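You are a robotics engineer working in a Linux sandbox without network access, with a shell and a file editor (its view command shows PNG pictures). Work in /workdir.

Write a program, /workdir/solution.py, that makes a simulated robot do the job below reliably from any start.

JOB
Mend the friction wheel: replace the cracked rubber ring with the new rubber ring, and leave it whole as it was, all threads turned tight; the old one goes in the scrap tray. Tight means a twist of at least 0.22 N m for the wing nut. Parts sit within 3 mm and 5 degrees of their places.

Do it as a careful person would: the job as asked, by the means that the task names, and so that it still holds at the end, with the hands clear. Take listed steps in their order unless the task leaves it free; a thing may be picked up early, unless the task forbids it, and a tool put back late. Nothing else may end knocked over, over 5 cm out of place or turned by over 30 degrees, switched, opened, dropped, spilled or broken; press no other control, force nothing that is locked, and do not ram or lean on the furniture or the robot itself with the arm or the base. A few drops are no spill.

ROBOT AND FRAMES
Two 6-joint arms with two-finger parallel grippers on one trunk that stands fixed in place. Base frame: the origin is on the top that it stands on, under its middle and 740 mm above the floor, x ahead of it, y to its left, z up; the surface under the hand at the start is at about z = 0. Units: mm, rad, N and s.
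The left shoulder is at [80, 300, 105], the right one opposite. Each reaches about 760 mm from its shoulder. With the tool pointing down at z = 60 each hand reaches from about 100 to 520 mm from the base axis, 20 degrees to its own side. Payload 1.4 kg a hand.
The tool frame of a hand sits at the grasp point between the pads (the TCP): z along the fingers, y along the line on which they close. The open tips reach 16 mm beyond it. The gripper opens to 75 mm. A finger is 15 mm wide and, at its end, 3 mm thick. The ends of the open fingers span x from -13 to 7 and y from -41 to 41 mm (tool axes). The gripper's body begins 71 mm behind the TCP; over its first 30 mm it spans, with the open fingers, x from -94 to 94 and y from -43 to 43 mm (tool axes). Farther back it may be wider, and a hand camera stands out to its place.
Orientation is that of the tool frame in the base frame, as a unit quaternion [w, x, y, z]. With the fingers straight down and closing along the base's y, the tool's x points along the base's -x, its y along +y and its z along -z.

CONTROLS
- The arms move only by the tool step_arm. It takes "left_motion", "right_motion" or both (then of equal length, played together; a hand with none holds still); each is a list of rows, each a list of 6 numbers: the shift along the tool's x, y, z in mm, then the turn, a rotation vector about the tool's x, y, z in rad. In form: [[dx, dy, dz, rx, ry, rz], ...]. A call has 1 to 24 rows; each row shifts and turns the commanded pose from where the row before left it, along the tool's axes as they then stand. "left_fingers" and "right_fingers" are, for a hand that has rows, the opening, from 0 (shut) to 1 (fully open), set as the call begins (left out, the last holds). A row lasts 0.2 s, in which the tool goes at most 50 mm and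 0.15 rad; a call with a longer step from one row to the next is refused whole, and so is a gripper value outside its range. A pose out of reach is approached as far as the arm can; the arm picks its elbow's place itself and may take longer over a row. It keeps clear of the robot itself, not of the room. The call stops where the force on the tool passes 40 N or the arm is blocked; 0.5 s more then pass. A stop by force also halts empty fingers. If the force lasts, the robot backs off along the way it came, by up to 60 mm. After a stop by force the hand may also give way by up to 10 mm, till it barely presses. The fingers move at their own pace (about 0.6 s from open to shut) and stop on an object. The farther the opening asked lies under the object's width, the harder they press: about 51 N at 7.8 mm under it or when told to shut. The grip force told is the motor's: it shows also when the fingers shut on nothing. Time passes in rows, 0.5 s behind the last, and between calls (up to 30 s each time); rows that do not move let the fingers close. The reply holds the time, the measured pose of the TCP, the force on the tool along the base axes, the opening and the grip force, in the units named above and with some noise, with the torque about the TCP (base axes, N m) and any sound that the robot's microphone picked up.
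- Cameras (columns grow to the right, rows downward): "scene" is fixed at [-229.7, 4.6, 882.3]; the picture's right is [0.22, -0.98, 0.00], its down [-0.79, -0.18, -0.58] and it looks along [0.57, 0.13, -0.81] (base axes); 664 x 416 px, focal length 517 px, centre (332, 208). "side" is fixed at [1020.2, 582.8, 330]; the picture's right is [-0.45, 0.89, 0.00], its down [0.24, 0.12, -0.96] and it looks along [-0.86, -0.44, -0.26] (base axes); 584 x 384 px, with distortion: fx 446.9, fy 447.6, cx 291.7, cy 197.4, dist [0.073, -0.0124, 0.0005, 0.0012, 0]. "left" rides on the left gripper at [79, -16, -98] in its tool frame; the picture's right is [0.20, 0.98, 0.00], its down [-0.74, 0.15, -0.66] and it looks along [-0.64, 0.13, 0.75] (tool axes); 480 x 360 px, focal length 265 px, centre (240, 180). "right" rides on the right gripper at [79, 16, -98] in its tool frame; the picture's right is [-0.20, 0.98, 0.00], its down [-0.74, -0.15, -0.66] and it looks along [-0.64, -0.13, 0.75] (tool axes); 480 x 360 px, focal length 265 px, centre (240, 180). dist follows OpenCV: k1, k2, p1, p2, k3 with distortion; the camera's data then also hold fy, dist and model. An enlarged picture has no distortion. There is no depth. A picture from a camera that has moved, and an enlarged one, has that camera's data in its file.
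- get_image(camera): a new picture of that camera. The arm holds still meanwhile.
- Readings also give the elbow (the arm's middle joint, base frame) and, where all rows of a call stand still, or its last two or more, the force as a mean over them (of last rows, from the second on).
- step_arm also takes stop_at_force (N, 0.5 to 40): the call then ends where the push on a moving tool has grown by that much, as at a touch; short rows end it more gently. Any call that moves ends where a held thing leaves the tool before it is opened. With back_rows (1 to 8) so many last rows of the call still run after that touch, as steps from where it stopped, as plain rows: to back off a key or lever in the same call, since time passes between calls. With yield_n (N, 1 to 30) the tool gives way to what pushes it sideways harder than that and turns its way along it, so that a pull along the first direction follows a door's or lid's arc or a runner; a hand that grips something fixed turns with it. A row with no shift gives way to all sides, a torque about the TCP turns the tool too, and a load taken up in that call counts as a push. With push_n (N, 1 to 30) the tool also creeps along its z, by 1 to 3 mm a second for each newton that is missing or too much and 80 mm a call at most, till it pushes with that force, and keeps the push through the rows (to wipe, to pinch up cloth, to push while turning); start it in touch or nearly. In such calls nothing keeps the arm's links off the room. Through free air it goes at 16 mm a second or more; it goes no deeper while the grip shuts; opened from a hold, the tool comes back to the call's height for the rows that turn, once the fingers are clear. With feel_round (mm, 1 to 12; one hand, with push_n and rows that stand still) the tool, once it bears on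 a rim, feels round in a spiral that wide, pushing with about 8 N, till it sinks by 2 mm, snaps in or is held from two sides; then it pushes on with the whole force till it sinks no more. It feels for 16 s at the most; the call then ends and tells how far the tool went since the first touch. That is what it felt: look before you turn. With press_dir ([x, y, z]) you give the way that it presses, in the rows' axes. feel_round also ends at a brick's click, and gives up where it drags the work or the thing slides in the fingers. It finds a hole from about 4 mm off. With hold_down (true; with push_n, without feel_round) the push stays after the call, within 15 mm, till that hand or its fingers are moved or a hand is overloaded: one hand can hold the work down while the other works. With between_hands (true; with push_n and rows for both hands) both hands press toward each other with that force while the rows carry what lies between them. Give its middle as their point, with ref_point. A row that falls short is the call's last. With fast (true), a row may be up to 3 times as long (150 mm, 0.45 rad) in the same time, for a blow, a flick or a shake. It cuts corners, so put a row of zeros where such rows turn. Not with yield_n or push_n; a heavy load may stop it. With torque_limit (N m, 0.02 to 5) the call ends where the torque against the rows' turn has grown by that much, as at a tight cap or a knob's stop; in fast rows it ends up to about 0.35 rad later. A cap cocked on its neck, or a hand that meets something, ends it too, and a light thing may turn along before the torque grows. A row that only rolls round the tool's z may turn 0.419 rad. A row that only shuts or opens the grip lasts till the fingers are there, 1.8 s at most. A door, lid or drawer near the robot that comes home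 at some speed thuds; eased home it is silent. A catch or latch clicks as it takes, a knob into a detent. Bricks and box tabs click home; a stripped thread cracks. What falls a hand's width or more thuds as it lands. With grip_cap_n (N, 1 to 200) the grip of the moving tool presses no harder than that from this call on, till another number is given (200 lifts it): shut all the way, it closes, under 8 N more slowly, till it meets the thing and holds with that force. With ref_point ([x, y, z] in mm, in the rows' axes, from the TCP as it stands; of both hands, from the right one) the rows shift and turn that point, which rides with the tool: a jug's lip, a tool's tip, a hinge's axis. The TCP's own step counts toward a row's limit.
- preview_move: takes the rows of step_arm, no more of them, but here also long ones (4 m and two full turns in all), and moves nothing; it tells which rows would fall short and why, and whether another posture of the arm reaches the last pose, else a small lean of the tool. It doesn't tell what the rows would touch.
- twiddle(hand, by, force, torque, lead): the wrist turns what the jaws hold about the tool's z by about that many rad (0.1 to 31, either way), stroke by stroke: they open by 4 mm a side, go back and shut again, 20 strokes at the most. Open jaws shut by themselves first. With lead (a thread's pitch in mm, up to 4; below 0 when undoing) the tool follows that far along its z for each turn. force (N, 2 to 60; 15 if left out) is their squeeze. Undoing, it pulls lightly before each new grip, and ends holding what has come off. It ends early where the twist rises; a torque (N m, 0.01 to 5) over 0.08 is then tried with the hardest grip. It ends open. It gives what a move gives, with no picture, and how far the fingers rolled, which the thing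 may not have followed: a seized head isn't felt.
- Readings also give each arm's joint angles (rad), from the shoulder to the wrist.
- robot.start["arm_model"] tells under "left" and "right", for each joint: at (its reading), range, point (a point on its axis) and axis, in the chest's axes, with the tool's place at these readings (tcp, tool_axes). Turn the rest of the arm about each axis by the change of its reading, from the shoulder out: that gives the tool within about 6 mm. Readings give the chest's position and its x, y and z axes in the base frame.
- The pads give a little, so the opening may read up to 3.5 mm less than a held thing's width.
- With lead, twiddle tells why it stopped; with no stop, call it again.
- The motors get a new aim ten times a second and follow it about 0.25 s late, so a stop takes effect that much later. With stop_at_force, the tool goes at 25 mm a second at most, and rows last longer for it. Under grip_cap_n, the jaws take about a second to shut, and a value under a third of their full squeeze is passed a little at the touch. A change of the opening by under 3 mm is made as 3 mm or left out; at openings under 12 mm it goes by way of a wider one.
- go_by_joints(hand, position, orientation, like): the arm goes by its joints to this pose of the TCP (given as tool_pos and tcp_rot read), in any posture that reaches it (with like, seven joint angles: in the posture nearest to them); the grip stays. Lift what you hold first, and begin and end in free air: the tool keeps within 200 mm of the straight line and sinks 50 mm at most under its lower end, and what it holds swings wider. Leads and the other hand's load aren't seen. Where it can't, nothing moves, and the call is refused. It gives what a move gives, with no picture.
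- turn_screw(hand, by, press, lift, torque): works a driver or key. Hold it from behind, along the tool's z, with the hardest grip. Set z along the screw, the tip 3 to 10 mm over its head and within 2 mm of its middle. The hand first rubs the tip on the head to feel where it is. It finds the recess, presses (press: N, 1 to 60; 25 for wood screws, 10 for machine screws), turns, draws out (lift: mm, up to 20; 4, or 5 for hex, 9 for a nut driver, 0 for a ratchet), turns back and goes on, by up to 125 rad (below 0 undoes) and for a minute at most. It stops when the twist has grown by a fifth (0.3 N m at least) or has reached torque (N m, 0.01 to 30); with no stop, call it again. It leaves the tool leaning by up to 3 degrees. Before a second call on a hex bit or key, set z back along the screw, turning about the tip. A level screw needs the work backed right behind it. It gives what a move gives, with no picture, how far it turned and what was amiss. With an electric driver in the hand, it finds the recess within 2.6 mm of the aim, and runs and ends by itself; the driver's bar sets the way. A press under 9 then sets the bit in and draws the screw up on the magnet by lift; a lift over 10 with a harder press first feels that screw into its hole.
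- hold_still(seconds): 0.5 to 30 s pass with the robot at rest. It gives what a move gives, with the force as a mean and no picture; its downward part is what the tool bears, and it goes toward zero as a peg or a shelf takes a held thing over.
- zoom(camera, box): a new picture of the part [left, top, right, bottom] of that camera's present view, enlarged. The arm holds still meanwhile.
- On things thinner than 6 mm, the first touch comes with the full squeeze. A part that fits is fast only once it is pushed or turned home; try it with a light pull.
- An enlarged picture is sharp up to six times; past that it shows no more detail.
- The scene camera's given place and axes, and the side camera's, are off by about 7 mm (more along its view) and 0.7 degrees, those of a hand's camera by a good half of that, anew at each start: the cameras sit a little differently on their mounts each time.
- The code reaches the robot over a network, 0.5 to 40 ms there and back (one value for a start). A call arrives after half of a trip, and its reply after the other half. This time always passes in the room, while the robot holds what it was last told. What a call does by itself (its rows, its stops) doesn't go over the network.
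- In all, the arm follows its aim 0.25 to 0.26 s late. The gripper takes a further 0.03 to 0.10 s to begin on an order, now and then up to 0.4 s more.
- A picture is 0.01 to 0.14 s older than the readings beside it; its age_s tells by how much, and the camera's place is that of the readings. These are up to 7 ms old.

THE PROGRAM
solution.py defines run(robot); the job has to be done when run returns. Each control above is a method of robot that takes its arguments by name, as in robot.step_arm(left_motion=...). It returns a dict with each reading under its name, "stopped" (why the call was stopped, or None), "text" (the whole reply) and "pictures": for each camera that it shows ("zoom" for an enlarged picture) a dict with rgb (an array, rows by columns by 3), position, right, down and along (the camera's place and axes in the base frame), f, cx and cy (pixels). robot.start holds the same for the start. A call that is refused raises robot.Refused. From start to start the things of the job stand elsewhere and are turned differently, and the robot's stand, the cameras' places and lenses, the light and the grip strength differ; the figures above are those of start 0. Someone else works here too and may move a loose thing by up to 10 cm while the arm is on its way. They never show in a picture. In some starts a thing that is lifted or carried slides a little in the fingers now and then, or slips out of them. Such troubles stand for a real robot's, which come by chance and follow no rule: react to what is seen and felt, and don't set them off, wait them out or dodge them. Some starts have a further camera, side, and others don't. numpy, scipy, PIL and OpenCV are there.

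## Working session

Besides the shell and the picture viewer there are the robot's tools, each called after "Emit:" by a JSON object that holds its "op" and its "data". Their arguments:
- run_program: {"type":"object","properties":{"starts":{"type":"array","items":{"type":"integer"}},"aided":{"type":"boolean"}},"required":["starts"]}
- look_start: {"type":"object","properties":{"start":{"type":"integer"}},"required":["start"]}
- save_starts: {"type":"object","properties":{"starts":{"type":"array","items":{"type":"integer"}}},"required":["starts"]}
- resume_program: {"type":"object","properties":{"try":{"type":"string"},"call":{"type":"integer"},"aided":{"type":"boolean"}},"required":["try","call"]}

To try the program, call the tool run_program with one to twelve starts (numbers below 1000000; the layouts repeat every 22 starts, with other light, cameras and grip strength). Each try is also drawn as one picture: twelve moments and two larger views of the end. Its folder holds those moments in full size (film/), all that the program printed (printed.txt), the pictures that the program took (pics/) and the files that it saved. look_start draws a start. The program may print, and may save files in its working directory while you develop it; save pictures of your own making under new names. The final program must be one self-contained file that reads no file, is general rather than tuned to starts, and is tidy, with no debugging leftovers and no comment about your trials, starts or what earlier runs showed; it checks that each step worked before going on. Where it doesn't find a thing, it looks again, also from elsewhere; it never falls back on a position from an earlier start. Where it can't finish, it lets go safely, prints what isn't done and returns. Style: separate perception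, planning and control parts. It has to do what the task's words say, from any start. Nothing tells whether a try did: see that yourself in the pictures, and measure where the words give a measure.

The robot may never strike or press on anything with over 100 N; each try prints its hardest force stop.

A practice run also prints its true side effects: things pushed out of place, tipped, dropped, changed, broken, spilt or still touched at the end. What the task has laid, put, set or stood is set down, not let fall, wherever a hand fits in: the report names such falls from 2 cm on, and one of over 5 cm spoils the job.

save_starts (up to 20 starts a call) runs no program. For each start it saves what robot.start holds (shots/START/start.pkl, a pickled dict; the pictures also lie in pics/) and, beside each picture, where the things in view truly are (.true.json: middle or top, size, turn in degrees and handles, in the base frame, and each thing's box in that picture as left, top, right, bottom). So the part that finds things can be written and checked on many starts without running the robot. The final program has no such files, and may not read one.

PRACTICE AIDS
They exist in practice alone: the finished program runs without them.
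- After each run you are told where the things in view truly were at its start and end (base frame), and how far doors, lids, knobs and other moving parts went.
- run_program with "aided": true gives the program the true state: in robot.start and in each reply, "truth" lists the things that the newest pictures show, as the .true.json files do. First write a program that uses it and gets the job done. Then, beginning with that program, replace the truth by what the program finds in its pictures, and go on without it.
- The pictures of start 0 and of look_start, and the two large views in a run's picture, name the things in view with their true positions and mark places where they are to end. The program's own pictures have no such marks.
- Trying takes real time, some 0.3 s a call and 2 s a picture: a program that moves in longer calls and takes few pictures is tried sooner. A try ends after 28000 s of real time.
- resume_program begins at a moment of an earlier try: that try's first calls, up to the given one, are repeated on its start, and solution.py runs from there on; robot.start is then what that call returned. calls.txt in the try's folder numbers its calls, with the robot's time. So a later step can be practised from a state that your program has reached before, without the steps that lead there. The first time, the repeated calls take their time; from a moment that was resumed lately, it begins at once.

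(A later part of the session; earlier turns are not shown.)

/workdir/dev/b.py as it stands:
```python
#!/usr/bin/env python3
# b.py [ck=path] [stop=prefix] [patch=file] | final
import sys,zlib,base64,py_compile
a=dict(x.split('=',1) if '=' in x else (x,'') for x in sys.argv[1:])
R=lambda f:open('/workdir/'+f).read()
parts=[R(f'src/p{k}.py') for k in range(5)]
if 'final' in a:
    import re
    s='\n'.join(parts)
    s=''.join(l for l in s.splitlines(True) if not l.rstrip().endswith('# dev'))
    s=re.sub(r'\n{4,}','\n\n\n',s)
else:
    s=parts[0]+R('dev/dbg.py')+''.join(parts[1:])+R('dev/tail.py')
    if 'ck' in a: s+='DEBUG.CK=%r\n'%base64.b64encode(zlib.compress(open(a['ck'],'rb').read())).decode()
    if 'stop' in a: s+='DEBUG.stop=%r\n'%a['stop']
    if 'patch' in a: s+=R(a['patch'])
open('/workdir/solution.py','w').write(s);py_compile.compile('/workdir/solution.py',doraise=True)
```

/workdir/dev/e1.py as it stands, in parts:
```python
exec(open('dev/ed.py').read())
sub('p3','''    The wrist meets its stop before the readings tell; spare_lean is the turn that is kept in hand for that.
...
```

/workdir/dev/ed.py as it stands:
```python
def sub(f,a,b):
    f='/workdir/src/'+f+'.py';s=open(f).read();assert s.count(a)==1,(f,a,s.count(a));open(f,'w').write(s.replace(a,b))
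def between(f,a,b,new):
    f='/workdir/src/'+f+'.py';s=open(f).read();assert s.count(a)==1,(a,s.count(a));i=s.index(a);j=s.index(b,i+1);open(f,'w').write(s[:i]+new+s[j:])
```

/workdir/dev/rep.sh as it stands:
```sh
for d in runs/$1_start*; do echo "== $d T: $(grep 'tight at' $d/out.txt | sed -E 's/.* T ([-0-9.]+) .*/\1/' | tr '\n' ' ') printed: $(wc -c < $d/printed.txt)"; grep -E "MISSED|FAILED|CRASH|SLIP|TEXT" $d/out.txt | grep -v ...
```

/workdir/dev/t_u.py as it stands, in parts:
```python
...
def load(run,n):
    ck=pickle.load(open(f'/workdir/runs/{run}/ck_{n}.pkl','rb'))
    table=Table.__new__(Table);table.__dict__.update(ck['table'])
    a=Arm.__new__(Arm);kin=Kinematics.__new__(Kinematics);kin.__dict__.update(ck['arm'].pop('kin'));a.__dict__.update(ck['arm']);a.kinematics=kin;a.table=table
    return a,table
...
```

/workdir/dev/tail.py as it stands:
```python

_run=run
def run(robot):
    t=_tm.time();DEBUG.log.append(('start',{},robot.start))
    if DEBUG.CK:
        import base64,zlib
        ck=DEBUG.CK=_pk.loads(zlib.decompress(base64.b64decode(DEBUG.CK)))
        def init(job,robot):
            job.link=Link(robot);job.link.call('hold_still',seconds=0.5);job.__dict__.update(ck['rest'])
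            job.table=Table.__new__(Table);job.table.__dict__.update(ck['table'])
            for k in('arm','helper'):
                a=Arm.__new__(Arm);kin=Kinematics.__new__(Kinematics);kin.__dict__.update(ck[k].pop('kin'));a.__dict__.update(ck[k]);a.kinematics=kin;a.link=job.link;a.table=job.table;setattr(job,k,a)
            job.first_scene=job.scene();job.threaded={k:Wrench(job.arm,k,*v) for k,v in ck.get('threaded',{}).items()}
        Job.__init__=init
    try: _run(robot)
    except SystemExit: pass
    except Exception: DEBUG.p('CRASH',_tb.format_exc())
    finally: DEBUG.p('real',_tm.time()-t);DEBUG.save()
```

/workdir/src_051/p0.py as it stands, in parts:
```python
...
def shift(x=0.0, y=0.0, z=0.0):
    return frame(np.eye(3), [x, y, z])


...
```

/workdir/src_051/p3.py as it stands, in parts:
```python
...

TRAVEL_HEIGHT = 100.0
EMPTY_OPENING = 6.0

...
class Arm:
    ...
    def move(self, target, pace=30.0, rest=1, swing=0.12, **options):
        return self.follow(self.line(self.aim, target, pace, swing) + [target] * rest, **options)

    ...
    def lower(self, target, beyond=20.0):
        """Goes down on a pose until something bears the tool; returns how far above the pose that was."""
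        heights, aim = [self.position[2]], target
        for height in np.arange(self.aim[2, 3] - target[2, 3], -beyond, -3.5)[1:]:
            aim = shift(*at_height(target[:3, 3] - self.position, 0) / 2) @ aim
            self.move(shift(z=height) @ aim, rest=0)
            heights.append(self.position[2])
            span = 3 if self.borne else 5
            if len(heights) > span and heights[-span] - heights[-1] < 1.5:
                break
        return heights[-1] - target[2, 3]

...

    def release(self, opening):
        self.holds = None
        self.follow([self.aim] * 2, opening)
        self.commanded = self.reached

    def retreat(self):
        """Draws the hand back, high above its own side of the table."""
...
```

```bash
cd /workdir && cat > dev/rel.py <<'E'
import pickle,re,sys,glob,numpy as np
np.set_printoptions(precision=1,suppress=True)
for d in sys.argv[1:]:
    log=pickle.load(open(d+'/log.pkl','rb'));out=[]
    for l in open(d+'/out.txt'):
        m=re.match(r'\[(\d+) \d+s\] (put \w+ ring|set down \w+|plate) ?\d? gap',l)
        if not m: continue
        k=int(m.group(1));a=log[k][2];c,args,b=log[k+1]
        s='left' if 'left_motion' in args else 'right'
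        out.append('%s dz %.1f F %.0f>%.0f%s'%(m.group(2).replace('set down','sd'),b[s+'_tool_pos'][2]-a[s+'_tool_pos'][2],a[s+'_contact_force'][2],b[s+'_contact_force'][2],' STOP' if b['stopped'] else ''))
    print(d[5:],' | '.join(out))
E
python dev/rel.py runs/051_start17[4-9] runs/051_start18[0-2]; python - <<'E'
import pickle,numpy as np
log=pickle.load(open('/workdir/runs/051_start179/log.pkl','rb'))
for k in range(50,62):
    c,a,r=log[k]
    print(k,c,np.round(np.sum(a.get('right_motion',[[0]*6]),0),2),a.get('right_fingers'),r.get('right_tool_pos'),r.get('right_contact_force'),r.get('right_opening'))
E
```

```text
051_start174 put new ring dz -1.1 F 2>1 | sd nut dz 0.1 F 9>8 | sd nut dz 0.7 F 8>8 | sd nut dz -0.5 F 9>6 | sd plate dz -1.2 F 5>5 | put old ring dz -1.4 F 3>2 | put new ring dz -2.1 F 4>-0 | plate dz -0.3 F 4>2
051_start175 sd nut dz 0.3 F 6>5 | sd nut dz -0.7 F 11>8 | sd nut dz -0.7 F 11>8 | sd plate dz -1.5 F 3>1 | put old ring dz 0.0 F 6>-0 | put new ring dz 0.2 F 4>0 | plate dz 0.1 F 6>1
051_start176 put new ring dz -0.8 F 7>5 | sd nut dz 1.0 F 7>8 | sd nut dz 0.6 F 11>10 | sd nut dz -0.7 F 8>4 | sd plate dz -1.5 F 4>3 | put old ring dz 0.1 F 4>4 | put new ring dz -1.6 F 4>2 | plate dz -0.6 F 3>1
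051_start177 sd nut dz 0.3 F 8>7 | sd nut dz 0.9 F 7>0 | sd nut dz 0.3 F 3>3 | sd plate dz -0.7 F 4>1 | put old ring dz -1.9 F 5>1 | put new ring dz -3.9 F 4>5 | plate dz 10.5 F 6>-5 | plate dz 0.3 F 4>-0
051_start178 sd nut dz 0.8 F 8>1 | sd nut dz 0.7 F 7>0 | sd nut dz 1.3 F 9>-0 | sd plate dz 0.3 F 4>-1 | put old ring dz -2.6 F 2>-0 | put new ring dz 0.2 F 4>-1 | plate dz 0.2 F 4>0
051_start179 put new ring dz -0.6 F 10>0 STOP | sd nut dz 1.2 F 8>-0 | sd nut dz 0.5 F 7>0 | sd nut dz 1.0 F 7>1 | sd plate dz 0.3 F 5>0 | put old ring dz 0.4 F 3>1 | put new ring dz 0.5 F 6>-0 | plate dz 0.5 F 6>-0
051_start180 sd nut dz 0.5 F 7>5 | sd nut dz 0.8 F 8>5 | sd nut dz 0.3 F 7>6 | sd plate dz -1.6 F 2>2 | put old ring dz 0.1 F 3>-0 | put new ring dz -1.0 F 6>4 | plate dz 0.0 F 4>2
051_start181 sd nut dz 0.4 F 10>9 | sd nut dz 0.8 F 9>7 | sd nut dz 0.3 F 5>5 | sd plate dz -0.5 F 2>1 | put old ring dz -2.1 F 3>-1 | put new ring dz -0.4 F 4>0 | plate dz -0.6 F 4>2
051_start182 put new ring dz -2.1 F 3>0 | sd nut dz 0.5 F 10>1 | sd nut dz 0.9 F 8>-0 | sd nut dz 0.7 F 7>0 | sd plate dz 0.5 F 3>-0 | put old ring dz 0.1 F 2>0 | put new ring dz 0.7 F 4>-0 | plate dz 0.0 F 4>0
50 step_arm [0.2 0.  3.5 0.  0.  0. ] None [268.7, -33.2, 36.3] [0.9, 0.8, -1.0] 15.7
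51 step_arm [-0.04  0.06  3.5   0.    0.    0.  ] None [268.9, -33.4, 32.6] [1.4, 2.0, -0.5] 15.7
52 step_arm [-0.09  0.19  3.5   0.    0.    0.  ] None [269.0, -34.0, 28.9] [-1.6, -2.5, -1.3] 15.7
53 step_arm [-0.33  0.37  3.49  0.    0.    0.  ] None [268.7, -32.7, 26.4] [0.7, 2.0, -0.7] 15.7
54 step_arm [ 0.18 -0.05  3.5   0.    0.    0.  ] None [268.5, -32.4, 25.4] [0.4, 0.4, 0.6] 15.7
55 step_arm [ 0.27 -0.21  3.51  0.    0.    0.  ] None [268.3, -31.8, 23.2] [-0.1, -0.7, 2.0] 15.6
56 step_arm [ 0.49 -0.43  3.51  0.    0.    0.  ] None [268.4, -31.1, 21.1] [0.0, 0.0, 3.7] 15.6
57 step_arm [ 0.83 -0.55  3.51  0.    0.    0.  ] None [269.0, -31.4, 20.2] [1.9, 2.5, 7.3] 15.6
58 step_arm [ 0.83 -0.21  3.51  0.    0.    0.  ] None [269.0, -31.4, 20.1] [1.0, 3.6, 9.6] 15.6
59 step_arm [0. 0. 0. 0. 0. 0.] 0.37333333333333335 [268.6, -33.0, 19.5] [1.2, -0.7, 0.3] 27.6
60 step_arm [ -0.76  -1.23 -80.49   0.     0.     0.  ] None [269.7, -33.1, 95.2] [-0.2, 1.3, 0.6] 27.6
61 step_arm [ 1.6652e+02 -1.9256e+02 -3.2260e+01 -1.0000e-02  1.0000e-02  1.1100e+00] None [259.9, -300.2, 130.0] [1.1, 0.9, -0.6] 27.6
```

```bash
cd /workdir && cat > dev/e2.py <<'E'
exec(open('dev/ed.py').read())
sub('p3','''    def release(self, opening):
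        self.holds = None
''','''    def release(self, opening):
        """Opens the fingers; a push on the thing that they set down is eased first."""
        if self.holds and self.borne:
            self.move(shift(z=2 * FEELING_STEP) @ self.aim, rest=0)
        self.holds = None
''')
sub('p3','''-beyond, -3.5)[1:]''','''-beyond, -FEELING_STEP)[1:]''')
sub('p3','''TRAVEL_HEIGHT = 100.0
''','''TRAVEL_HEIGHT, FEELING_STEP = 100.0, 3.5
''')
E
python dev/e2.py; grep -A16 "put the clamp plate back" runs/051_start177/out.txt | cut -c1-200; for r in 038 039 040 041 043 051; do for d in runs/${r}_*; do n=$(grep -c "plate gap" $d/out.txt); m=$(grep -c "nut gap" $d/out.txt); p=$(grep -c "set down plate gap" $d/out.txt); echo -n "$((n-p))/$m "; done; echo; done
```

```text
[271 504s] ===== put the clamp plate back (ck 8)
[273 507s]   ~holds locate>find_plate>fit_plate 1.99 [158  48  32  24  24  28] [158  48  48  32  32  32]
[273 507s] locate plate 0.80 [244.7 395.7  -2. ] yaw 27 tilt 0.8 []
[275 509s]   ~holds seat_plate>pick_plate>fit_plate 1.85 [106  37  41  22  22  21] [107  48  48  32  32  32]
[275 509s] close [245.7 396.3  -0.4] yaw 26 tilt 0.6 []
[280 516s] plate up  o 25.8 F [ 0.6  0.5 -3. ] T 0.01 p [246.6 397.1  93.6] h -0 []
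[283 520s]   ~holds put_plate>refit_load>fit_plate 1.81 [101  29  27  20  23  19] [101  43  29  32  32  32]
[283 520s] refit [ 0.3 -0.2  0.6 -0.1 -0.   0.1]
[292 526s] plate gap 12.7  o 25.5 F [ 2.1 -1.3  5.8] T -0.26 p [333.7 236.2  79.2] h -2 []
[294 527s]   ~holds put_plate>refit_load>fit_plate 1.95 [105  40  25  19  23  24] [105  42  26  32  32  32]
[294 527s] refit [-1.1  0.  -0.1  0.5  6.8  7.8]
[306 537s] plate gap 0.5  o 24.9 F [ 1.  -0.1  4.2] T 0.02 p [333.1 237.3  67. ] h -9 []
[310 541s]   ~holds locate>find_plate>fit_plate 1.89 [127  48  35  22  21  20] [129  48  48  32  32  32]
[310 541s] locate plate 0.54 [333.7 236.4  46. ] yaw -14 tilt 0.1 []
[310 541s] lies at [ 0.2 -0.2 -0. ] 0.07667812809421141
[310 541s] ===== screw nut 1 back on (ck 7)
[312 544s]   ~holds stand_nut>locate_nut>find_nut 1.71 [53  7] [60 40]
1/3 2/3 1/4 1/3 1/3 1/3 1/3 1/4 1/3 1/3 1/3 1/3 
1/3 1/3 1/3 1/3 1/3 1/3 1/3 1/3 1/3 1/3 1/4 1/3 
1/3 1/4 1/3 1/3 1/3 1/5 1/6 1/4 1/3 1/3 1/3 1/3 
1/3 1/3 1/3 1/3 1/3 1/3 1/3 0/0 1/3 1/3 1/3 1/3 
1/3 1/3 1/3 1/3 1/3 5/3 1/3 1/3 1/3 1/3 1/3 1/3 
1/3 1/3 1/3 1/3 2/3 1/3 1/3 1/3 1/3 1/3 1/3 1/3 
```

```bash
cd /workdir && grep -A40 "put the clamp plate back" runs/043_start155/out.txt | grep -v "~holds" | cut -c1-200 | head -20; grep -A14 "put the clamp plate back" runs/038_start9[0-9]/out.txt runs/038_start1*/out.txt 2>/dev/null | grep "plate gap" | awk '$6>4 || $5>4' | cut -c1-200 | head -5
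```

```text
[279 512s] ===== put the clamp plate back (ck 8)
[281 515s] locate plate 0.81 [244.  395.2  -1.8] yaw 34 tilt 0.7 []
[283 517s] close [245.3 395.1  -0.2] yaw 34 tilt 0.8 []
[288 524s] plate up  o 25.0 F [ 0.4 -0.3 -3.9] T -0.03 p [244.3 396.7  94.6] h -0 []
[291 528s] refit [ 0.3  0.3  0.3 -0.2 -0.2  0.5]
[298 533s] plate gap 14.2  o 25.0 F [ 2.2 -0.7  2.6] T 0.01 p [335.2 235.7  81.2] h -8 []
[300 534s] refit [-0.1 -0.   0.  -0.   0.4  0.3]
[307 540s] plate gap 14.1  o 24.8 F [1.1 0.  2.6] T 0.02 p [336.  235.6  81. ] h -9 []
[309 541s] refit [-0.   0.   0.  -0.   0.1 -0. ]
[316 546s] plate gap 13.4  o 24.8 F [0.9 0.3 2.6] T 0.01 p [331.6 237.   80.4] h -8 []
[318 547s] refit [-0.   0.   0.   0.   0.1  0. ]
[325 552s] plate gap 14.1  o 24.8 F [2.9 0.8 4.2] T 0.07 p [335.1 237.8  81. ] h -9 []
[327 553s] refit [-0.  -0.   0.  -0.   0.   0.1]
[339 562s] plate gap 0.6  o 25.0 F [2.4 1.2 4.7] T 0.06 p [333.1 235.6  67.5] h -8 []
[343 566s] locate plate 0.57 [332.4 236.1  45.8] yaw -14 tilt 0.2 []
[343 566s] lies at [ 0.1  1.1 -0.2] 0.15140693376645772
[343 566s] ===== screw nut 1 back on (ck 7)
[345 570s] locate nut 1 [283.  518.    4.7] yaw 12 tilt 0.0 None
[347 572s] close [283.5 518.4   4. ] yaw 12 tilt 0.0 None
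[356 584s] refit [ 1.6 -0.7 -1.7  0.  -0.5  0. ]
runs/038_start97/out.txt-[298 555s] plate gap 1.2  o 25.0 F [ 2.6 -1.   1.7] T 0.04 p [439.4 197.8  67.8] h -7 []
runs/038_start98/out.txt-[302 559s] plate gap 0.3  o 26.2 F [ 2.7 -0.1  6. ] T 0.0 p [404.6 233.7  66.8] h 1 []
runs/038_start107/out.txt-[305 558s] plate gap 0.5  o 25.0 F [ 2.4 -1.5  1.9] T 0.01 p [366.3 121.8  66.8] h 6 []
runs/038_start108/out.txt-[370 625s] plate gap 6.3  o 24.6 F [ 2.1 -1.   5.9] T -0.01 p [371.4 122.5  76.9] h 7 []
runs/038_start108/out.txt-[384 635s] plate gap 0.2  o 24.6 F [-1.7  0.2  2.2] T 0.03 p [372.2 122.4  77. ] h 7 []
```

```bash
cd /workdir && cp -r src src_052 && python dev/b.py
```

```text
(no output)
```

Emit:
{"op": "run_program", "data": {"starts": [185,186,187,188,189,190,191,192,193,194,195,196]}}

```text
start 185: the program ran to its end; ended at 1059 s after 573 calls; force stops 0; side effects: none; picture: runs/052_start185/film.png
truly, at the start (base frame, mm): new rubber ring middle [281.0, 237.0, 8.0], turned 50.0 degrees; clamp plate middle [438.0, 198.0, 56.0], turned -135.0 degrees; wing nut middle [407.0, 166.0, 59.0], turned -135.0 degrees; wing nut middle [482.0, 186.0, 59.0], turned -135.0 degrees; wing nut middle [427.0, 241.0, 59.0], turned -135.0 degrees; cracked rubber ring middle [438.0, 198.0, 38.0], turned -135.0 degrees; scrap top [681.0, 305.0, 4.0], turned -134.0 degrees; scrap tray middle [681.0, 305.0, 15.0], turned -134.0 degrees; leaflet middle [557.0, -68.0, 133.0], turned -126.0 degrees
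truly, at the end (base frame, mm): new rubber ring middle [438.0, 198.0, 38.0], turned 33.0 degrees; clamp plate middle [439.0, 198.0, 56.0], turned -134.0 degrees; wing nut middle [407.0, 166.0, 58.0], turned -177.0 degrees; wing nut middle [482.0, 186.0, 58.0], turned -169.0 degrees; wing nut middle [427.0, 241.0, 58.0], turned -126.0 degrees; cracked rubber ring middle [678.0, 307.0, 12.0], turned -91.0 degrees; scrap top [681.0, 305.0, 4.0], turned -134.0 degrees; leaflet middle [557.0, -68.0, 133.0], turned -126.0 degrees

start 186: the program ran to its end; ended at 1064 s after 556 calls; force stops 0; side effects: none; picture: runs/052_start186/film.png
truly, at the start (base frame, mm): new rubber ring middle [247.0, -38.0, 8.0], turned -112.0 degrees; clamp plate middle [403.0, 233.0, 56.0], turned -135.0 degrees; wing nut middle [371.0, 202.0, 59.0], turned -135.0 degrees; wing nut middle [447.0, 222.0, 59.0], turned -135.0 degrees; wing nut middle [391.0, 277.0, 59.0], turned -135.0 degrees; cracked rubber ring middle [403.0, 233.0, 38.0], turned -135.0 degrees; scrap top [559.0, 503.0, 4.0], turned -108.0 degrees; scrap tray middle [559.0, 503.0, 15.0], turned -108.0 degrees; leaflet middle [656.0, 135.0, 133.0], turned -143.0 degrees
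truly, at the end (base frame, mm): new rubber ring middle [404.0, 233.0, 38.0], turned 32.0 degrees; clamp plate middle [404.0, 234.0, 56.0], turned -135.0 degrees; wing nut middle [371.0, 202.0, 58.0], turned -135.0 degrees; wing nut middle [447.0, 222.0, 58.0], turned -137.0 degrees; wing nut middle [391.0, 277.0, 58.0], turned 126.0 degrees; cracked rubber ring middle [554.0, 504.0, 12.0], turned -12.0 degrees; scrap top [559.0, 503.0, 4.0], turned -108.0 degrees; scrap tray middle [559.0, 503.0, 15.0], turned -108.0 degrees

start 187: the program ran to its end; ended at 1034 s after 554 calls; force stops 0; side effects: none; picture: runs/052_start187/film.png
truly, at the start (base frame, mm): new rubber ring middle [301.0, 294.0, 8.0], turned 139.0 degrees; clamp plate middle [332.0, 163.0, 56.0], turned -135.0 degrees; wing nut middle [301.0, 131.0, 59.0], turned -135.0 degrees; wing nut middle [376.0, 151.0, 59.0], turned -135.0 degrees; wing nut middle [321.0, 206.0, 59.0], turned -135.0 degrees; cracked rubber ring middle [332.0, 163.0, 38.0], turned -135.0 degrees; scrap top [572.0, 349.0, 4.0], turned -148.0 degrees; scrap tray middle [572.0, 349.0, 15.0], turned -148.0 degrees; leaflet middle [577.0, -24.0, 133.0], turned -141.0 degrees
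truly, at the end (base frame, mm): new rubber ring middle [334.0, 162.0, 38.0], turned 106.0 degrees; clamp plate middle [332.0, 162.0, 56.0], turned -135.0 degrees; wing nut middle [301.0, 131.0, 58.0], turned 30.0 degrees; wing nut middle [376.0, 151.0, 58.0], turned 3.0 degrees; wing nut middle [321.0, 206.0, 58.0], turned -133.0 degrees; cracked rubber ring middle [570.0, 353.0, 12.0], turned -153.0 degrees; scrap top [572.0, 349.0, 4.0], turned -148.0 degrees; scrap tray middle [572.0, 349.0, 15.0], turned -148.0 degrees

start 188: the program ran to its end; ended at 1058 s after 584 calls; force stops 0; side effects: none; picture: runs/052_start188/film.png
truly, at the start (base frame, mm): new rubber ring middle [205.0, 28.0, 8.0], turned -14.0 degrees; clamp plate middle [403.0, 233.0, 56.0], turned -135.0 degrees; wing nut middle [371.0, 202.0, 59.0], turned -135.0 degrees; wing nut middle [447.0, 222.0, 59.0], turned -135.0 degrees; wing nut middle [391.0, 277.0, 59.0], turned -135.0 degrees; cracked rubber ring middle [403.0, 233.0, 38.0], turned -135.0 degrees; scrap top [595.0, 374.0, 4.0], turned -107.0 degrees; scrap tray middle [595.0, 374.0, 15.0], turned -107.0 degrees; leaflet middle [679.0, 77.0, 133.0], turned -132.0 degrees
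truly, at the end (base frame, mm): new rubber ring middle [403.0, 234.0, 38.0], turned 10.0 degrees; clamp plate middle [404.0, 234.0, 56.0], turned -135.0 degrees; wing nut middle [371.0, 202.0, 58.0], turned 50.0 degrees; wing nut middle [447.0, 222.0, 58.0], turned -133.0 degrees; wing nut middle [391.0, 277.0, 58.0], turned -125.0 degrees; cracked rubber ring middle [589.0, 371.0, 12.0], turned -66.0 degrees; scrap top [595.0, 374.0, 4.0], turned -107.0 degrees; scrap tray middle [595.0, 374.0, 15.0], turned -107.0 degrees

start 189: the program ran to its end; ended at 1049 s after 564 calls; force stops 0; side effects: none; picture: runs/052_start189/film.png
truly, at the start (base frame, mm): new rubber ring middle [256.0, 250.0, 8.0], turned 76.0 degrees; clamp plate middle [368.0, 127.0, 56.0], turned -135.0 degrees; wing nut middle [336.0, 95.0, 59.0], turned -135.0 degrees; wing nut middle [411.0, 116.0, 59.0], turned -135.0 degrees; wing nut middle [356.0, 171.0, 59.0], turned -135.0 degrees; cracked rubber ring middle [368.0, 127.0, 38.0], turned -135.0 degrees; scrap top [514.0, 309.0, 4.0], turned -135.0 degrees; scrap tray middle [514.0, 309.0, 15.0], turned -135.0 degrees; leaflet middle [618.0, -14.0, 133.0], turned -116.0 degrees
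truly, at the end (base frame, mm): new rubber ring middle [369.0, 127.0, 38.0], turned 56.0 degrees; clamp plate middle [368.0, 126.0, 56.0], turned -135.0 degrees; wing nut middle [336.0, 95.0, 58.0], turned 37.0 degrees; wing nut middle [411.0, 116.0, 58.0], turned 34.0 degrees; wing nut middle [356.0, 171.0, 58.0], turned 45.0 degrees; cracked rubber ring middle [512.0, 312.0, 12.0], turned -91.0 degrees; scrap top [514.0, 309.0, 4.0], turned -135.0 degrees; scrap tray middle [514.0, 309.0, 15.0], turned -135.0 degrees

start 190: the program ran to its end; ended at 1049 s after 560 calls; force stops 0; side effects: none; picture: runs/052_start190/film.png
truly, at the start (base frame, mm): new rubber ring middle [207.0, -81.0, 8.0], turned 91.0 degrees; clamp plate middle [332.0, 92.0, 56.0], turned -135.0 degrees; wing nut middle [301.0, 60.0, 59.0], turned -135.0 degrees; wing nut middle [376.0, 80.0, 59.0], turned -135.0 degrees; wing nut middle [321.0, 135.0, 59.0], turned -135.0 degrees; cracked rubber ring middle [332.0, 92.0, 38.0], turned -135.0 degrees; scrap top [599.0, 260.0, 4.0], turned -146.0 degrees; scrap tray middle [599.0, 260.0, 15.0], turned -146.0 degrees; leaflet middle [619.0, -71.0, 133.0], turned -137.0 degrees
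truly, at the end (base frame, mm): new rubber ring middle [333.0, 92.0, 38.0], turned 124.0 degrees; clamp plate middle [333.0, 92.0, 56.0], turned -135.0 degrees; wing nut middle [301.0, 60.0, 58.0], turned 21.0 degrees; wing nut middle [376.0, 80.0, 58.0], turned -75.0 degrees; wing nut middle [321.0, 135.0, 58.0], turned -91.0 degrees; cracked rubber ring middle [596.0, 268.0, 12.0], turned -160.0 degrees; scrap top [599.0, 260.0, 4.0], turned -146.0 degrees; scrap tray middle [599.0, 260.0, 15.0], turned -146.0 degrees

start 191: the program ran to its end; ended at 1092 s after 586 calls; force stops 0; side effects: none; picture: runs/052_start191/film.png
truly, at the start (base frame, mm): new rubber ring middle [208.0, 21.0, 8.0], turned 40.0 degrees; clamp plate middle [368.0, 127.0, 56.0], turned -135.0 degrees; wing nut middle [336.0, 95.0, 59.0], turned -135.0 degrees; wing nut middle [411.0, 116.0, 59.0], turned -135.0 degrees; wing nut middle [356.0, 171.0, 59.0], turned -135.0 degrees; cracked rubber ring middle [368.0, 127.0, 38.0], turned -135.0 degrees; scrap top [565.0, 226.0, 4.0], turned -141.0 degrees; scrap tray middle [565.0, 226.0, 15.0], turned -141.0 degrees; leaflet middle [652.0, -32.0, 133.0], turned -131.0 degrees
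truly, at the end (base frame, mm): new rubber ring middle [369.0, 127.0, 38.0], turned 63.0 degrees; clamp plate middle [368.0, 128.0, 56.0], turned -135.0 degrees; wing nut middle [336.0, 95.0, 58.0], turned 31.0 degrees; wing nut middle [411.0, 116.0, 58.0], turned -89.0 degrees; wing nut middle [356.0, 171.0, 58.0], turned 46.0 degrees; cracked rubber ring middle [559.0, 231.0, 12.0], turned -97.0 degrees; scrap top [565.0, 226.0, 4.0], turned -141.0 degrees; scrap tray middle [565.0, 226.0, 15.0], turned -141.0 degrees

start 192: the program ran to its end; ended at 1039 s after 561 calls; force stops 0; side effects: none; picture: runs/052_start192/film.png
truly, at the start (base frame, mm): new rubber ring middle [207.0, 28.0, 8.0], turned -159.0 degrees; clamp plate middle [438.0, 198.0, 56.0], turned -135.0 degrees; wing nut middle [407.0, 166.0, 59.0], turned -135.0 degrees; wing nut middle [482.0, 186.0, 59.0], turned -135.0 degrees; wing nut middle [427.0, 241.0, 59.0], turned -135.0 degrees; cracked rubber ring middle [438.0, 198.0, 38.0], turned -135.0 degrees; scrap top [591.0, 418.0, 4.0], turned -124.0 degrees; scrap tray middle [591.0, 418.0, 15.0], turned -124.0 degrees; leaflet middle [658.0, 8.0, 133.0], turned -130.0 degrees
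truly, at the end (base frame, mm): new rubber ring middle [438.0, 198.0, 38.0], turned -130.0 degrees; clamp plate middle [438.0, 198.0, 56.0], turned -135.0 degrees; wing nut middle [407.0, 166.0, 58.0], turned -126.0 degrees; wing nut middle [482.0, 186.0, 58.0], turned 178.0 degrees; wing nut middle [427.0, 241.0, 58.0], turned 95.0 degrees; cracked rubber ring middle [586.0, 418.0, 12.0], turned -80.0 degrees; scrap top [591.0, 418.0, 4.0], turned -124.0 degrees; scrap tray middle [591.0, 418.0, 15.0], turned -124.0 degrees

start 193: the program ran to its end; ended at 1074 s after 585 calls; force stops 0; side effects: none; picture: runs/052_start193/film.png
truly, at the start (base frame, mm): new rubber ring middle [255.0, -23.0, 8.0], turned -18.0 degrees; clamp plate middle [403.0, 163.0, 56.0], turned -135.0 degrees; wing nut middle [371.0, 131.0, 59.0], turned -135.0 degrees; wing nut middle [447.0, 151.0, 59.0], turned -135.0 degrees; wing nut middle [391.0, 206.0, 59.0], turned -135.0 degrees; cracked rubber ring middle [403.0, 163.0, 38.0], turned -135.0 degrees; scrap top [534.0, 366.0, 4.0], turned -122.0 degrees; scrap tray middle [534.0, 366.0, 15.0], turned -122.0 degrees; leaflet middle [679.0, -44.0, 133.0], turned -133.0 degrees
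truly, at the end (base frame, mm): new rubber ring middle [402.0, 162.0, 38.0], turned 0.0 degrees; clamp plate middle [403.0, 163.0, 56.0], turned -135.0 degrees; wing nut middle [371.0, 131.0, 58.0], turned 38.0 degrees; wing nut middle [447.0, 151.0, 58.0], turned 65.0 degrees; wing nut middle [391.0, 206.0, 58.0], turned -129.0 degrees; cracked rubber ring middle [526.0, 367.0, 12.0], turned -135.0 degrees; scrap top [534.0, 366.0, 4.0], turned -122.0 degrees; scrap tray middle [534.0, 366.0, 15.0], turned -122.0 degrees

start 194: the program ran to its end; ended at 1024 s after 548 calls; force stops 0; side effects: none; picture: runs/052_start194/film.png
truly, at the start (base frame, mm): new rubber ring middle [149.0, -97.0, 8.0], turned 80.0 degrees; clamp plate middle [368.0, 127.0, 56.0], turned -135.0 degrees; wing nut middle [336.0, 95.0, 59.0], turned -135.0 degrees; wing nut middle [411.0, 116.0, 59.0], turned -135.0 degrees; wing nut middle [356.0, 171.0, 59.0], turned -135.0 degrees; cracked rubber ring middle [368.0, 127.0, 38.0], turned -135.0 degrees; scrap top [583.0, 258.0, 4.0], turned -112.0 degrees; scrap tray middle [583.0, 258.0, 15.0], turned -112.0 degrees; leaflet middle [585.0, -110.0, 133.0], turned -135.0 degrees
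truly, at the end (base frame, mm): new rubber ring middle [369.0, 127.0, 38.0], turned 120.0 degrees; clamp plate middle [368.0, 127.0, 56.0], turned -135.0 degrees; wing nut middle [336.0, 95.0, 58.0], turned 28.0 degrees; wing nut middle [411.0, 116.0, 58.0], turned 39.0 degrees; wing nut middle [356.0, 171.0, 58.0], turned -70.0 degrees; cracked rubber ring middle [580.0, 258.0, 12.0], turned -68.0 degrees; scrap top [583.0, 258.0, 4.0], turned -112.0 degrees; leaflet middle [585.0, -110.0, 133.0], turned -135.0 degrees; scrap tray middle [583.0, 258.0, 15.0], turned -112.0 degrees

start 195: the program ran to its end; ended at 1068 s after 582 calls; force stops 0; side effects: none; picture: runs/052_start195/film.png
truly, at the start (base frame, mm): new rubber ring middle [203.0, -47.0, 8.0], turned 174.0 degrees; clamp plate middle [368.0, 127.0, 56.0], turned -135.0 degrees; wing nut middle [336.0, 95.0, 59.0], turned -135.0 degrees; wing nut middle [411.0, 116.0, 59.0], turned -135.0 degrees; wing nut middle [356.0, 171.0, 59.0], turned -135.0 degrees; cracked rubber ring middle [368.0, 127.0, 38.0], turned -135.0 degrees; scrap top [594.0, 274.0, 4.0], turned -131.0 degrees; scrap tray middle [594.0, 274.0, 15.0], turned -131.0 degrees; leaflet middle [652.0, -16.0, 133.0], turned -139.0 degrees
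truly, at the end (base frame, mm): new rubber ring middle [368.0, 127.0, 38.0], turned -156.0 degrees; clamp plate middle [368.0, 127.0, 56.0], turned -135.0 degrees; wing nut middle [336.0, 95.0, 58.0], turned 28.0 degrees; wing nut middle [411.0, 116.0, 58.0], turned 39.0 degrees; wing nut middle [356.0, 171.0, 58.0], turned 48.0 degrees; cracked rubber ring middle [586.0, 274.0, 12.0], turned -88.0 degrees; scrap top [594.0, 274.0, 4.0], turned -131.0 degrees; scrap tray middle [594.0, 274.0, 15.0], turned -131.0 degrees

start 196: the program ran to its end; ended at 1092 s after 614 calls; force stops 0; side effects: none; picture: runs/052_start196/film.png
truly, at the start (base frame, mm): new rubber ring middle [252.0, -234.0, 8.0], turned 130.0 degrees; clamp plate middle [368.0, 127.0, 56.0], turned -135.0 degrees; wing nut middle [336.0, 95.0, 59.0], turned -135.0 degrees; wing nut middle [411.0, 116.0, 59.0], turned -135.0 degrees; wing nut middle [356.0, 171.0, 59.0], turned -135.0 degrees; cracked rubber ring middle [368.0, 127.0, 38.0], turned -135.0 degrees; scrap top [518.0, 392.0, 4.0], turned -162.0 degrees; scrap tray middle [518.0, 392.0, 15.0], turned -162.0 degrees; leaflet middle [599.0, -9.0, 133.0], turned -117.0 degrees
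truly, at the end (base frame, mm): new rubber ring middle [368.0, 128.0, 38.0], turned -161.0 degrees; clamp plate middle [368.0, 127.0, 56.0], turned -135.0 degrees; wing nut middle [336.0, 95.0, 58.0], turned 33.0 degrees; wing nut middle [411.0, 116.0, 58.0], turned 37.0 degrees; wing nut middle [356.0, 171.0, 58.0], turned 36.0 degrees; cracked rubber ring middle [521.0, 393.0, 12.0], turned -176.0 degrees; scrap top [518.0, 392.0, 4.0], turned -162.0 degrees; scrap tray middle [518.0, 392.0, 15.0], turned -162.0 degrees
```

```bash
cd /workdir && sh dev/rep.sh 052; python - <<'E'
import pickle,re,glob,numpy as np
for d in sorted(glob.glob('/workdir/runs/052_start18[5-9]')):
    log=pickle.load(open(d+'/log.pkl','rb'));out=[]
    for l in open(d+'/out.txt'):
        m=re.match(r'\[(\d+) \d+s\] (put \w+ ring|set down \w+|plate) ?\d? gap',l)
        if not m: continue
        k=int(m.group(1));a=log[k][2];c,args,b=log[k+1]
        s='left' if 'left_motion' in args else 'right'
        out.append('%s dz %.1f F %.0f>%.0f%s'%(m.group(2).replace('set down','sd')[:7],b[s+'_tool_pos'][2]-a[s+'_tool_pos'][2],a[s+'_contact_force'][2],b[s+'_contact_force'][2],' open' if s+'_fingers' in args else ''))
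    print(d[-3:],' | '.join(out))
E
grep -h "locate nut\|set down nut" runs/052_start18[5-7]/out.txt | cut -c1-110 | head -20
```

```text
== runs/052_start185 T: 0.59 0.55 0.59 0.57 0.67 0.6  printed: 0
== runs/052_start186 T: 0.53 0.56 0.58 0.6 0.57 0.65  printed: 0
== runs/052_start187 T: 0.54 0.74 0.57 0.63 0.54 0.58  printed: 0
[545 1022s] TEXT ["left hand out of reach, approached as far as the arm can: row 1 (row 1: the arm can't take that pose from this posture; short by 0.0 mm and 0.07 rad)"] 30.4
== runs/052_start188 T: 0.64 0.64 0.55 0.72 0.62 0.56  printed: 0
[562 1030s] TEXT ["left hand out of reach, approached as far as the arm can: row 1 (row 1: the arm can't take that pose from this posture; short by 0.0 mm and 0.087 rad)"] 30.4
== runs/052_start189 T: 0.69 0.53 0.63 0.59 0.58 0.6  printed: 0
== runs/052_start190 T: 0.55 0.71 0.62 0.58 0.55 0.56  printed: 0
== runs/052_start191 T: 0.87 0.77 0.56 0.53 0.57 0.6  printed: 0
[297 556s] TEXT ['stopped in row 5 (left hand): the held thing left the tool; the commanded pose is now the measured one'] 0.0
[297 556s] SLIP plate [276.1 285.   24.6] yaw 3 tilt 1.0 []
[297 556s] MISSED the plate slipped out of the fingers
== runs/052_start192 T: 0.78 0.54 0.57 0.65 0.59 0.63  printed: 0
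[537 1008s] TEXT ["left hand out of reach, approached as far as the arm can: row 1 (row 1: the arm can't take that pose from this posture; short by 0.0 mm and 0.052 rad)"] 30.6
== runs/052_start193 T: 0.66 0.68 0.58 0.64 0.65 0.65  printed: 0
== runs/052_start194 T: 0.59 0.7 0.57 0.73 0.7 0.53  printed: 0
== runs/052_start195 T: 0.73 0.66 0.64 0.56 0.67 0.57  printed: 0
== runs/052_start196 T: 0.66 0.76 0.55 0.66 0.55 0.63  printed: 0
185 sd nut dz 0.6 F 6>0 | sd nut dz 0.5 F 4>0 | sd nut dz 0.5 F 6>0 | sd plat dz 0.6 F 4>-1 | put old dz 0.3 F 4>-3 | put new dz 0.7 F 2>-2 | plate dz 1.1 F 3>-3
186 sd nut dz 0.6 F 6>2 | sd nut dz 0.6 F 7>0 | sd nut dz 0.4 F 11>2 | sd plat dz 0.6 F 6>-1 | put old dz 0.3 F 3>-2 | put new dz 0.4 F 9>-1 | plate dz 0.9 F 5>-3
187 sd nut dz 0.5 F 7>0 | sd nut dz 0.6 F 6>0 | sd nut dz 0.6 F 8>2 | sd plat dz 0.6 F 6>-3 | put old dz 0.8 F 9>-0 | put new dz 0.5 F 5>-0 | plate dz 0.6 F 4>-2
188 sd nut dz 0.5 F 9>-0 | sd nut dz 0.7 F 7>1 | sd nut dz 0.5 F 7>0 | sd plat dz 0.4 F 3>-2 | put old dz 0.2 F 6>-3 | put new dz 0.2 F 7>2 | plate dz 0.4 F 5>-2
189 sd nut dz 0.6 F 8>2 | sd nut dz 0.6 F 9>1 | sd nut dz 0.9 F 5>1 | sd plat dz 0.3 F 4>-2 | put old dz 0.7 F 4>-1 | put new dz 0.5 F 3>0 | plate dz 0.7 F 5>-1
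[79 160s] set down nut 1 gap -0.1  o 14.4 F [ 0.3 -0.8  6.4] T -0.01 p [334.6 115.5  16.9] h -0 None
[84 166s] locate nut 1 [334.  114.9   1.9] yaw 123 tilt 0.0 None
[128 281s] set down nut 2 gap 3.9  o 14.4 F [ 0.5 -0.4  3.7] T -0.02 p [318.6  40.1  18.1] h -0 None
[133 286s] locate nut 2 [318.4  40.8   4.1] yaw 114 tilt 0.0 None
[181 416s] set down nut 3 gap -0.4  o 14.4 F [0.9 0.3 5.8] T -0.02 p [259.8 103.4  16.7] h 0 None
[186 422s] locate nut 3 [259.2 105.4   1.7] yaw 114 tilt 0.0 None
[318 566s] locate nut 1 [334.2 115.7   2.2] yaw 123 tilt 0.0 None
[381 703s] locate nut 2 [317.4  40.2   4.1] yaw 114 tilt 0.0 None
[447 842s] locate nut 3 [258.8 105.7   2.1] yaw 114 tilt 0.0 None
[76 166s] set down nut 1 gap 3.0  o 14.4 F [1.7 0.4 6.5] T 0.0 p [421.  364.8  17.9] h -0 None
[81 172s] locate nut 1 [419.7 365.7   3.5] yaw 168 tilt 0.0 None
[128 296s] set down nut 2 gap 1.0  o 14.4 F [ 0.8 -0.4  7.3] T 0.01 p [294.5 159.9  18.2] h -10 None
[133 302s] locate nut 2 [294.8 160.7   1.3] yaw 117 tilt 0.0 None
[181 428s] set down nut 3 gap -0.8  o 14.4 F [-0.6 -0.9 10.6] T 0.0 p [270.4 230.1  16.1] h -50 None
[186 436s] locate nut 3 [269.  229.9   0.5] yaw 90 tilt 0.0 None
[319 587s] locate nut 1 [420.1 363.8   3.4] yaw 168 tilt 0.0 None
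[384 728s] locate nut 2 [294.1 159.7   1.7] yaw 117 tilt 0.0 None
[450 868s] locate nut 3 [268.6 229.3   1.2] yaw 90 tilt 0.0 None
[77 158s] set down nut 1 gap 3.8  o 14.5 F [0.4 0.  7.1] T 0.03 p [279.8  39.5  18.5] h -0 None
[82 164s] locate nut 1 [278.5  40.3   5.2] yaw 108 tilt 0.0 None
```

```bash
cd /workdir && grep -c "can't take that pose" runs/0{38,39,40,41,43,51}_*/out.txt | grep -v ":0"; for s in 187 188 192; do grep -B9 -A3 "can't take that pose" runs/052_start$s/out.txt | cut -c1-200; echo; done; python - <<'E'
import pickle,numpy as np
log=pickle.load(open('/workdir/runs/052_start187/log.pkl','rb'))
print(log[0][2]['arm_model']['left']['range'])
for k in range(540,548):
    c,a,r=log[k]
    print(k,c,len(a.get('left_motion',[])),np.round(np.sum(a.get('left_motion',[[0]*6]),0),2),a.get('left_fingers'),r.get('left_joint angles'),r.get('left_wrist_torque'))
E
```

```text
runs/039_start122/out.txt:2
[531 1006s]   ~stroke 48.5  o 13.6 F [-1.   1.5  0.3] T 0.54 p [-0.7 -0.4  1.4] h 43 None
[531 1006s] tight at 48.5  o 13.6 F [-1.   1.5  0.3] T 0.54 p [298.4 128.9  69.5] h 43 None
[532 1007s] ===== check that nut 3 is tight (ck 2)
[536 1011s] wings 3.0000000000000004 50.242566800183624 None
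[538 1012s] wings 3.0000000000000004 50.024462770131635 None
[542 1018s]   ~stroke 48.5 STOP o 13.3 F [-1.2  0.5 -1.1] T -0.08 p [-0.9 -1.3  2.2] h 8 None
[543 1019s]   ~stroke 48.5  o 13.3 F [-0.7  0.5  1.5] T 0.21 p [-0.5 -1.3  2. ] h 7 None
[544 1021s]   ~stroke 48.5  o 13.6 F [ 1.1 -0.5  2.7] T 0.58 p [-0.3 -1.4  2.4] h 5 None
[544 1021s] tight at 48.5  o 13.6 F [ 1.1 -0.5  2.7] T 0.58 p [373.4 148.4  70.6] h 5 None
[545 1022s] TEXT ["left hand out of reach, approached as far as the arm can: row 1 (row 1: the arm can't take that pose from this posture; short by 0.0 mm and 0.07 rad)"] 30.4
[545 1022s] ===== check the mended wheel (ck 1)
[548 1024s] inspect [133  29  33  21  11  11] [135  48  48  32  22  32] [-0.8  0.6  0.4 -0.   0.  -0. ]
[548 1024s]   ~holds run>attempt>inspect 1.50 [133  29  33  21  11  11] [135  48  48  32  22  32]

[551 1015s] wings 59.99999999999999 50.816568497122375 None
[555 1021s]   ~stroke 48.5 STOP o 13.4 F [ 1.3 -0.4  2.2] T -0.13 p [ 0.4 -0.7  2.2] h 54 None
[556 1022s]   ~stroke 48.5  o 13.4 F [-1.7 -0.1  0.9] T 0.13 p [-0.1 -0.8  1.9] h 53 None
[557 1024s]   ~stroke 48.5 STOP o 13.4 F [ 1.9 -1.   2. ] T -0.17 p [ 0.3 -0.7  2.4] h 51 None
[558 1025s]   ~stroke 48.5  o 13.4 F [-2.8  1.9  0.5] T -0.03 p [ 0.2 -0.7  1.7] h 49 None
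[559 1026s]   ~stroke 48.5 STOP o 13.4 F [ 1.4 -1.8  1.1] T -0.09 p [ 0.4 -0.8  2.6] h 48 None
[560 1027s]   ~stroke 48.5  o 13.4 F [-1.6  0.7  0.4] T 0.32 p [-0.6 -0.6  2.2] h 46 None
[561 1029s]   ~stroke 48.5  o 13.4 F [-4.4 -0.1  0.6] T 0.62 p [-0.4 -0.7  2.2] h 45 None
[561 1029s] tight at 48.5  o 13.4 F [-4.4 -0.1  0.6] T 0.62 p [369.9 201.3  70.2] h 45 None
[562 1030s] TEXT ["left hand out of reach, approached as far as the arm can: row 1 (row 1: the arm can't take that pose from this posture; short by 0.0 mm and 0.087 rad)"] 30.4
[562 1030s] ===== check that nut 3 is tight (ck 2)
[566 1034s] wings 48.00000000000001 51.01194168743899 None
[568 1036s] wings 48.00000000000001 48.80387365303096 None

[523 990s]   ~stroke 48.5  o 13.9 F [-1.9 -1.5 -0.1] T 0.65 p [-1.3 -2.2  0.7] h 81 None
[523 990s] tight at 48.5  o 13.9 F [-1.9 -1.5 -0.1] T 0.65 p [425.1 239.3  67.7] h 81 None
[524 991s] ===== check that nut 2 is tight (ck 3)
[528 996s] wings 57.00000000000001 47.65307598605881 None
[530 999s] wings 57.00000000000001 49.499492920838804 None
[534 1005s]   ~stroke 48.5 STOP o 13.5 F [ 1.9 -1.8  1.1] T -0.08 p [-0.2 -0.7  1.8] h 56 None
[535 1006s]   ~stroke 48.5  o 13.5 F [-3.5  2.   0.4] T 0.27 p [-0.8 -0.4  1.8] h 55 None
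[536 1007s]   ~stroke 48.5  o 13.5 F [-5.9  1.3  0. ] T 0.59 p [-1.3 -0.5  1.8] h 53 None
[536 1007s] tight at 48.5  o 13.5 F [-5.9  1.3  0. ] T 0.59 p [403.8 165.5  69.3] h 53 None
[537 1008s] TEXT ["left hand out of reach, approached as far as the arm can: row 1 (row 1: the arm can't take that pose from this posture; short by 0.0 mm and 0.052 rad)"] 30.6
[537 1008s] ===== check that nut 3 is tight (ck 2)
[541 1013s] wings 0.0 49.35224113336602 None
[543 1014s] wings 0.0 49.478718976378815 None

[[-2.58309, 3.01942], [-1.53589, 2.05949], [0.0, 0.0], [0.03491, 3.05433], [-1.53589, 1.53589], [0.03491, 3.10669], [-2.05949, 2.05949]]
540 step_arm 5 [-0.24  0.63 26.6   0.   -0.   -0.  ] None [0.374, 0.436, 0.0, 1.51, 1.169, 1.546, 0.499] [0.0, -0.02, 0.01]
541 step_arm 1 [ 0.43  0.2   1.45 -0.    0.   -0.  ] None [0.374, 0.436, 0.0, 1.517, 1.164, 1.546, 0.499] [-0.01, -0.02, 0.01]
542 step_arm 17 [ 5.74 -0.57  0.63  0.    0.    2.07] 0.0 [0.407, 0.45, 0.0, 1.489, 1.178, 1.522, 0.175] [0.0, 0.05, -0.08]
543 step_arm 3 [-0.28  1.56  2.39 -0.02  0.    0.06] 0.0 [0.414, 0.45, 0.0, 1.489, 1.176, 1.532, 0.154] [-0.14, 0.1, 0.21]
544 step_arm 3 [ 0.19 -0.03  0.06  0.    0.    0.06] 0.0 [0.417, 0.456, 0.0, 1.48, 1.183, 1.532, 0.133] [-0.4, 0.0, 0.58]
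545 step_arm 2 [0. 0. 0. 0. 0. 0.] 0.4 [0.412, 0.456, 0.0, 1.484, 1.182, 1.527, 0.148] [0.02, 0.01, 0.0]
546 step_arm 3 [ -0.34  -1.33 -30.04   0.     0.     0.  ] None [0.412, 0.45, 0.0, 1.393, 1.279, 1.529, 0.134] [-0.02, -0.04, -0.01]
547 step_arm 4 [ 8.441e+01  2.270e+00 -2.718e+01 -1.000e-02  0.000e+00  1.300e-01] 1.0 [0.45, 0.119, 0.0, 1.71, 1.292, 1.546, 0.049] [-0.03, 0.01, -0.02]
```

```bash
cd /workdir && python - <<'E'
import pickle,re,numpy as np
for s in (187,188,192,190):
    d='/workdir/runs/052_start%d'%s
    log=pickle.load(open(d+'/log.pkl','rb'));o=[]
    for l in open(d+'/out.txt'):
        m=re.match(r'\[(\d+) \d+s\] tight at',l)
        if m:
            k=int(m.group(1));a=log[k][2];b=log[k+1][2]
            o.append('T%.2f dj %.3f dt %.1f%s'%(a['left_wrist_torque'][2],b['left_joint angles'][6]-a['left_joint angles'][6],b['t']-a['t'],' MSG' if 'out of reach' in b['text'] else ''))
    print(s,' | '.join(o))
E
```

```text
187 T0.54 dj -0.033 dt 1.2 | T0.74 dj -0.056 dt 1.2 | T0.57 dj -0.046 dt 1.0 | T0.63 dj -0.043 dt 1.2 | T0.54 dj -0.052 dt 1.1 | T0.58 dj 0.015 dt 1.4 MSG
188 T0.64 dj -0.049 dt 1.2 | T0.64 dj -0.047 dt 1.1 | T0.55 dj -0.051 dt 1.2 | T0.72 dj -0.071 dt 1.2 | T0.62 dj 0.010 dt 1.4 MSG | T0.56 dj -0.055 dt 1.4
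192 T0.78 dj -0.050 dt 1.1 | T0.54 dj -0.044 dt 1.1 | T0.57 dj -0.055 dt 0.9 | T0.65 dj -0.056 dt 1.1 | T0.59 dj 0.009 dt 1.3 MSG | T0.63 dj -0.067 dt 1.1
190 T0.55 dj -0.061 dt 1.2 | T0.71 dj -0.054 dt 1.2 | T0.62 dj -0.064 dt 1.2 | T0.58 dj -0.045 dt 1.2 | T0.55 dj -0.052 dt 1.2 | T0.56 dj -0.047 dt 1.1
```

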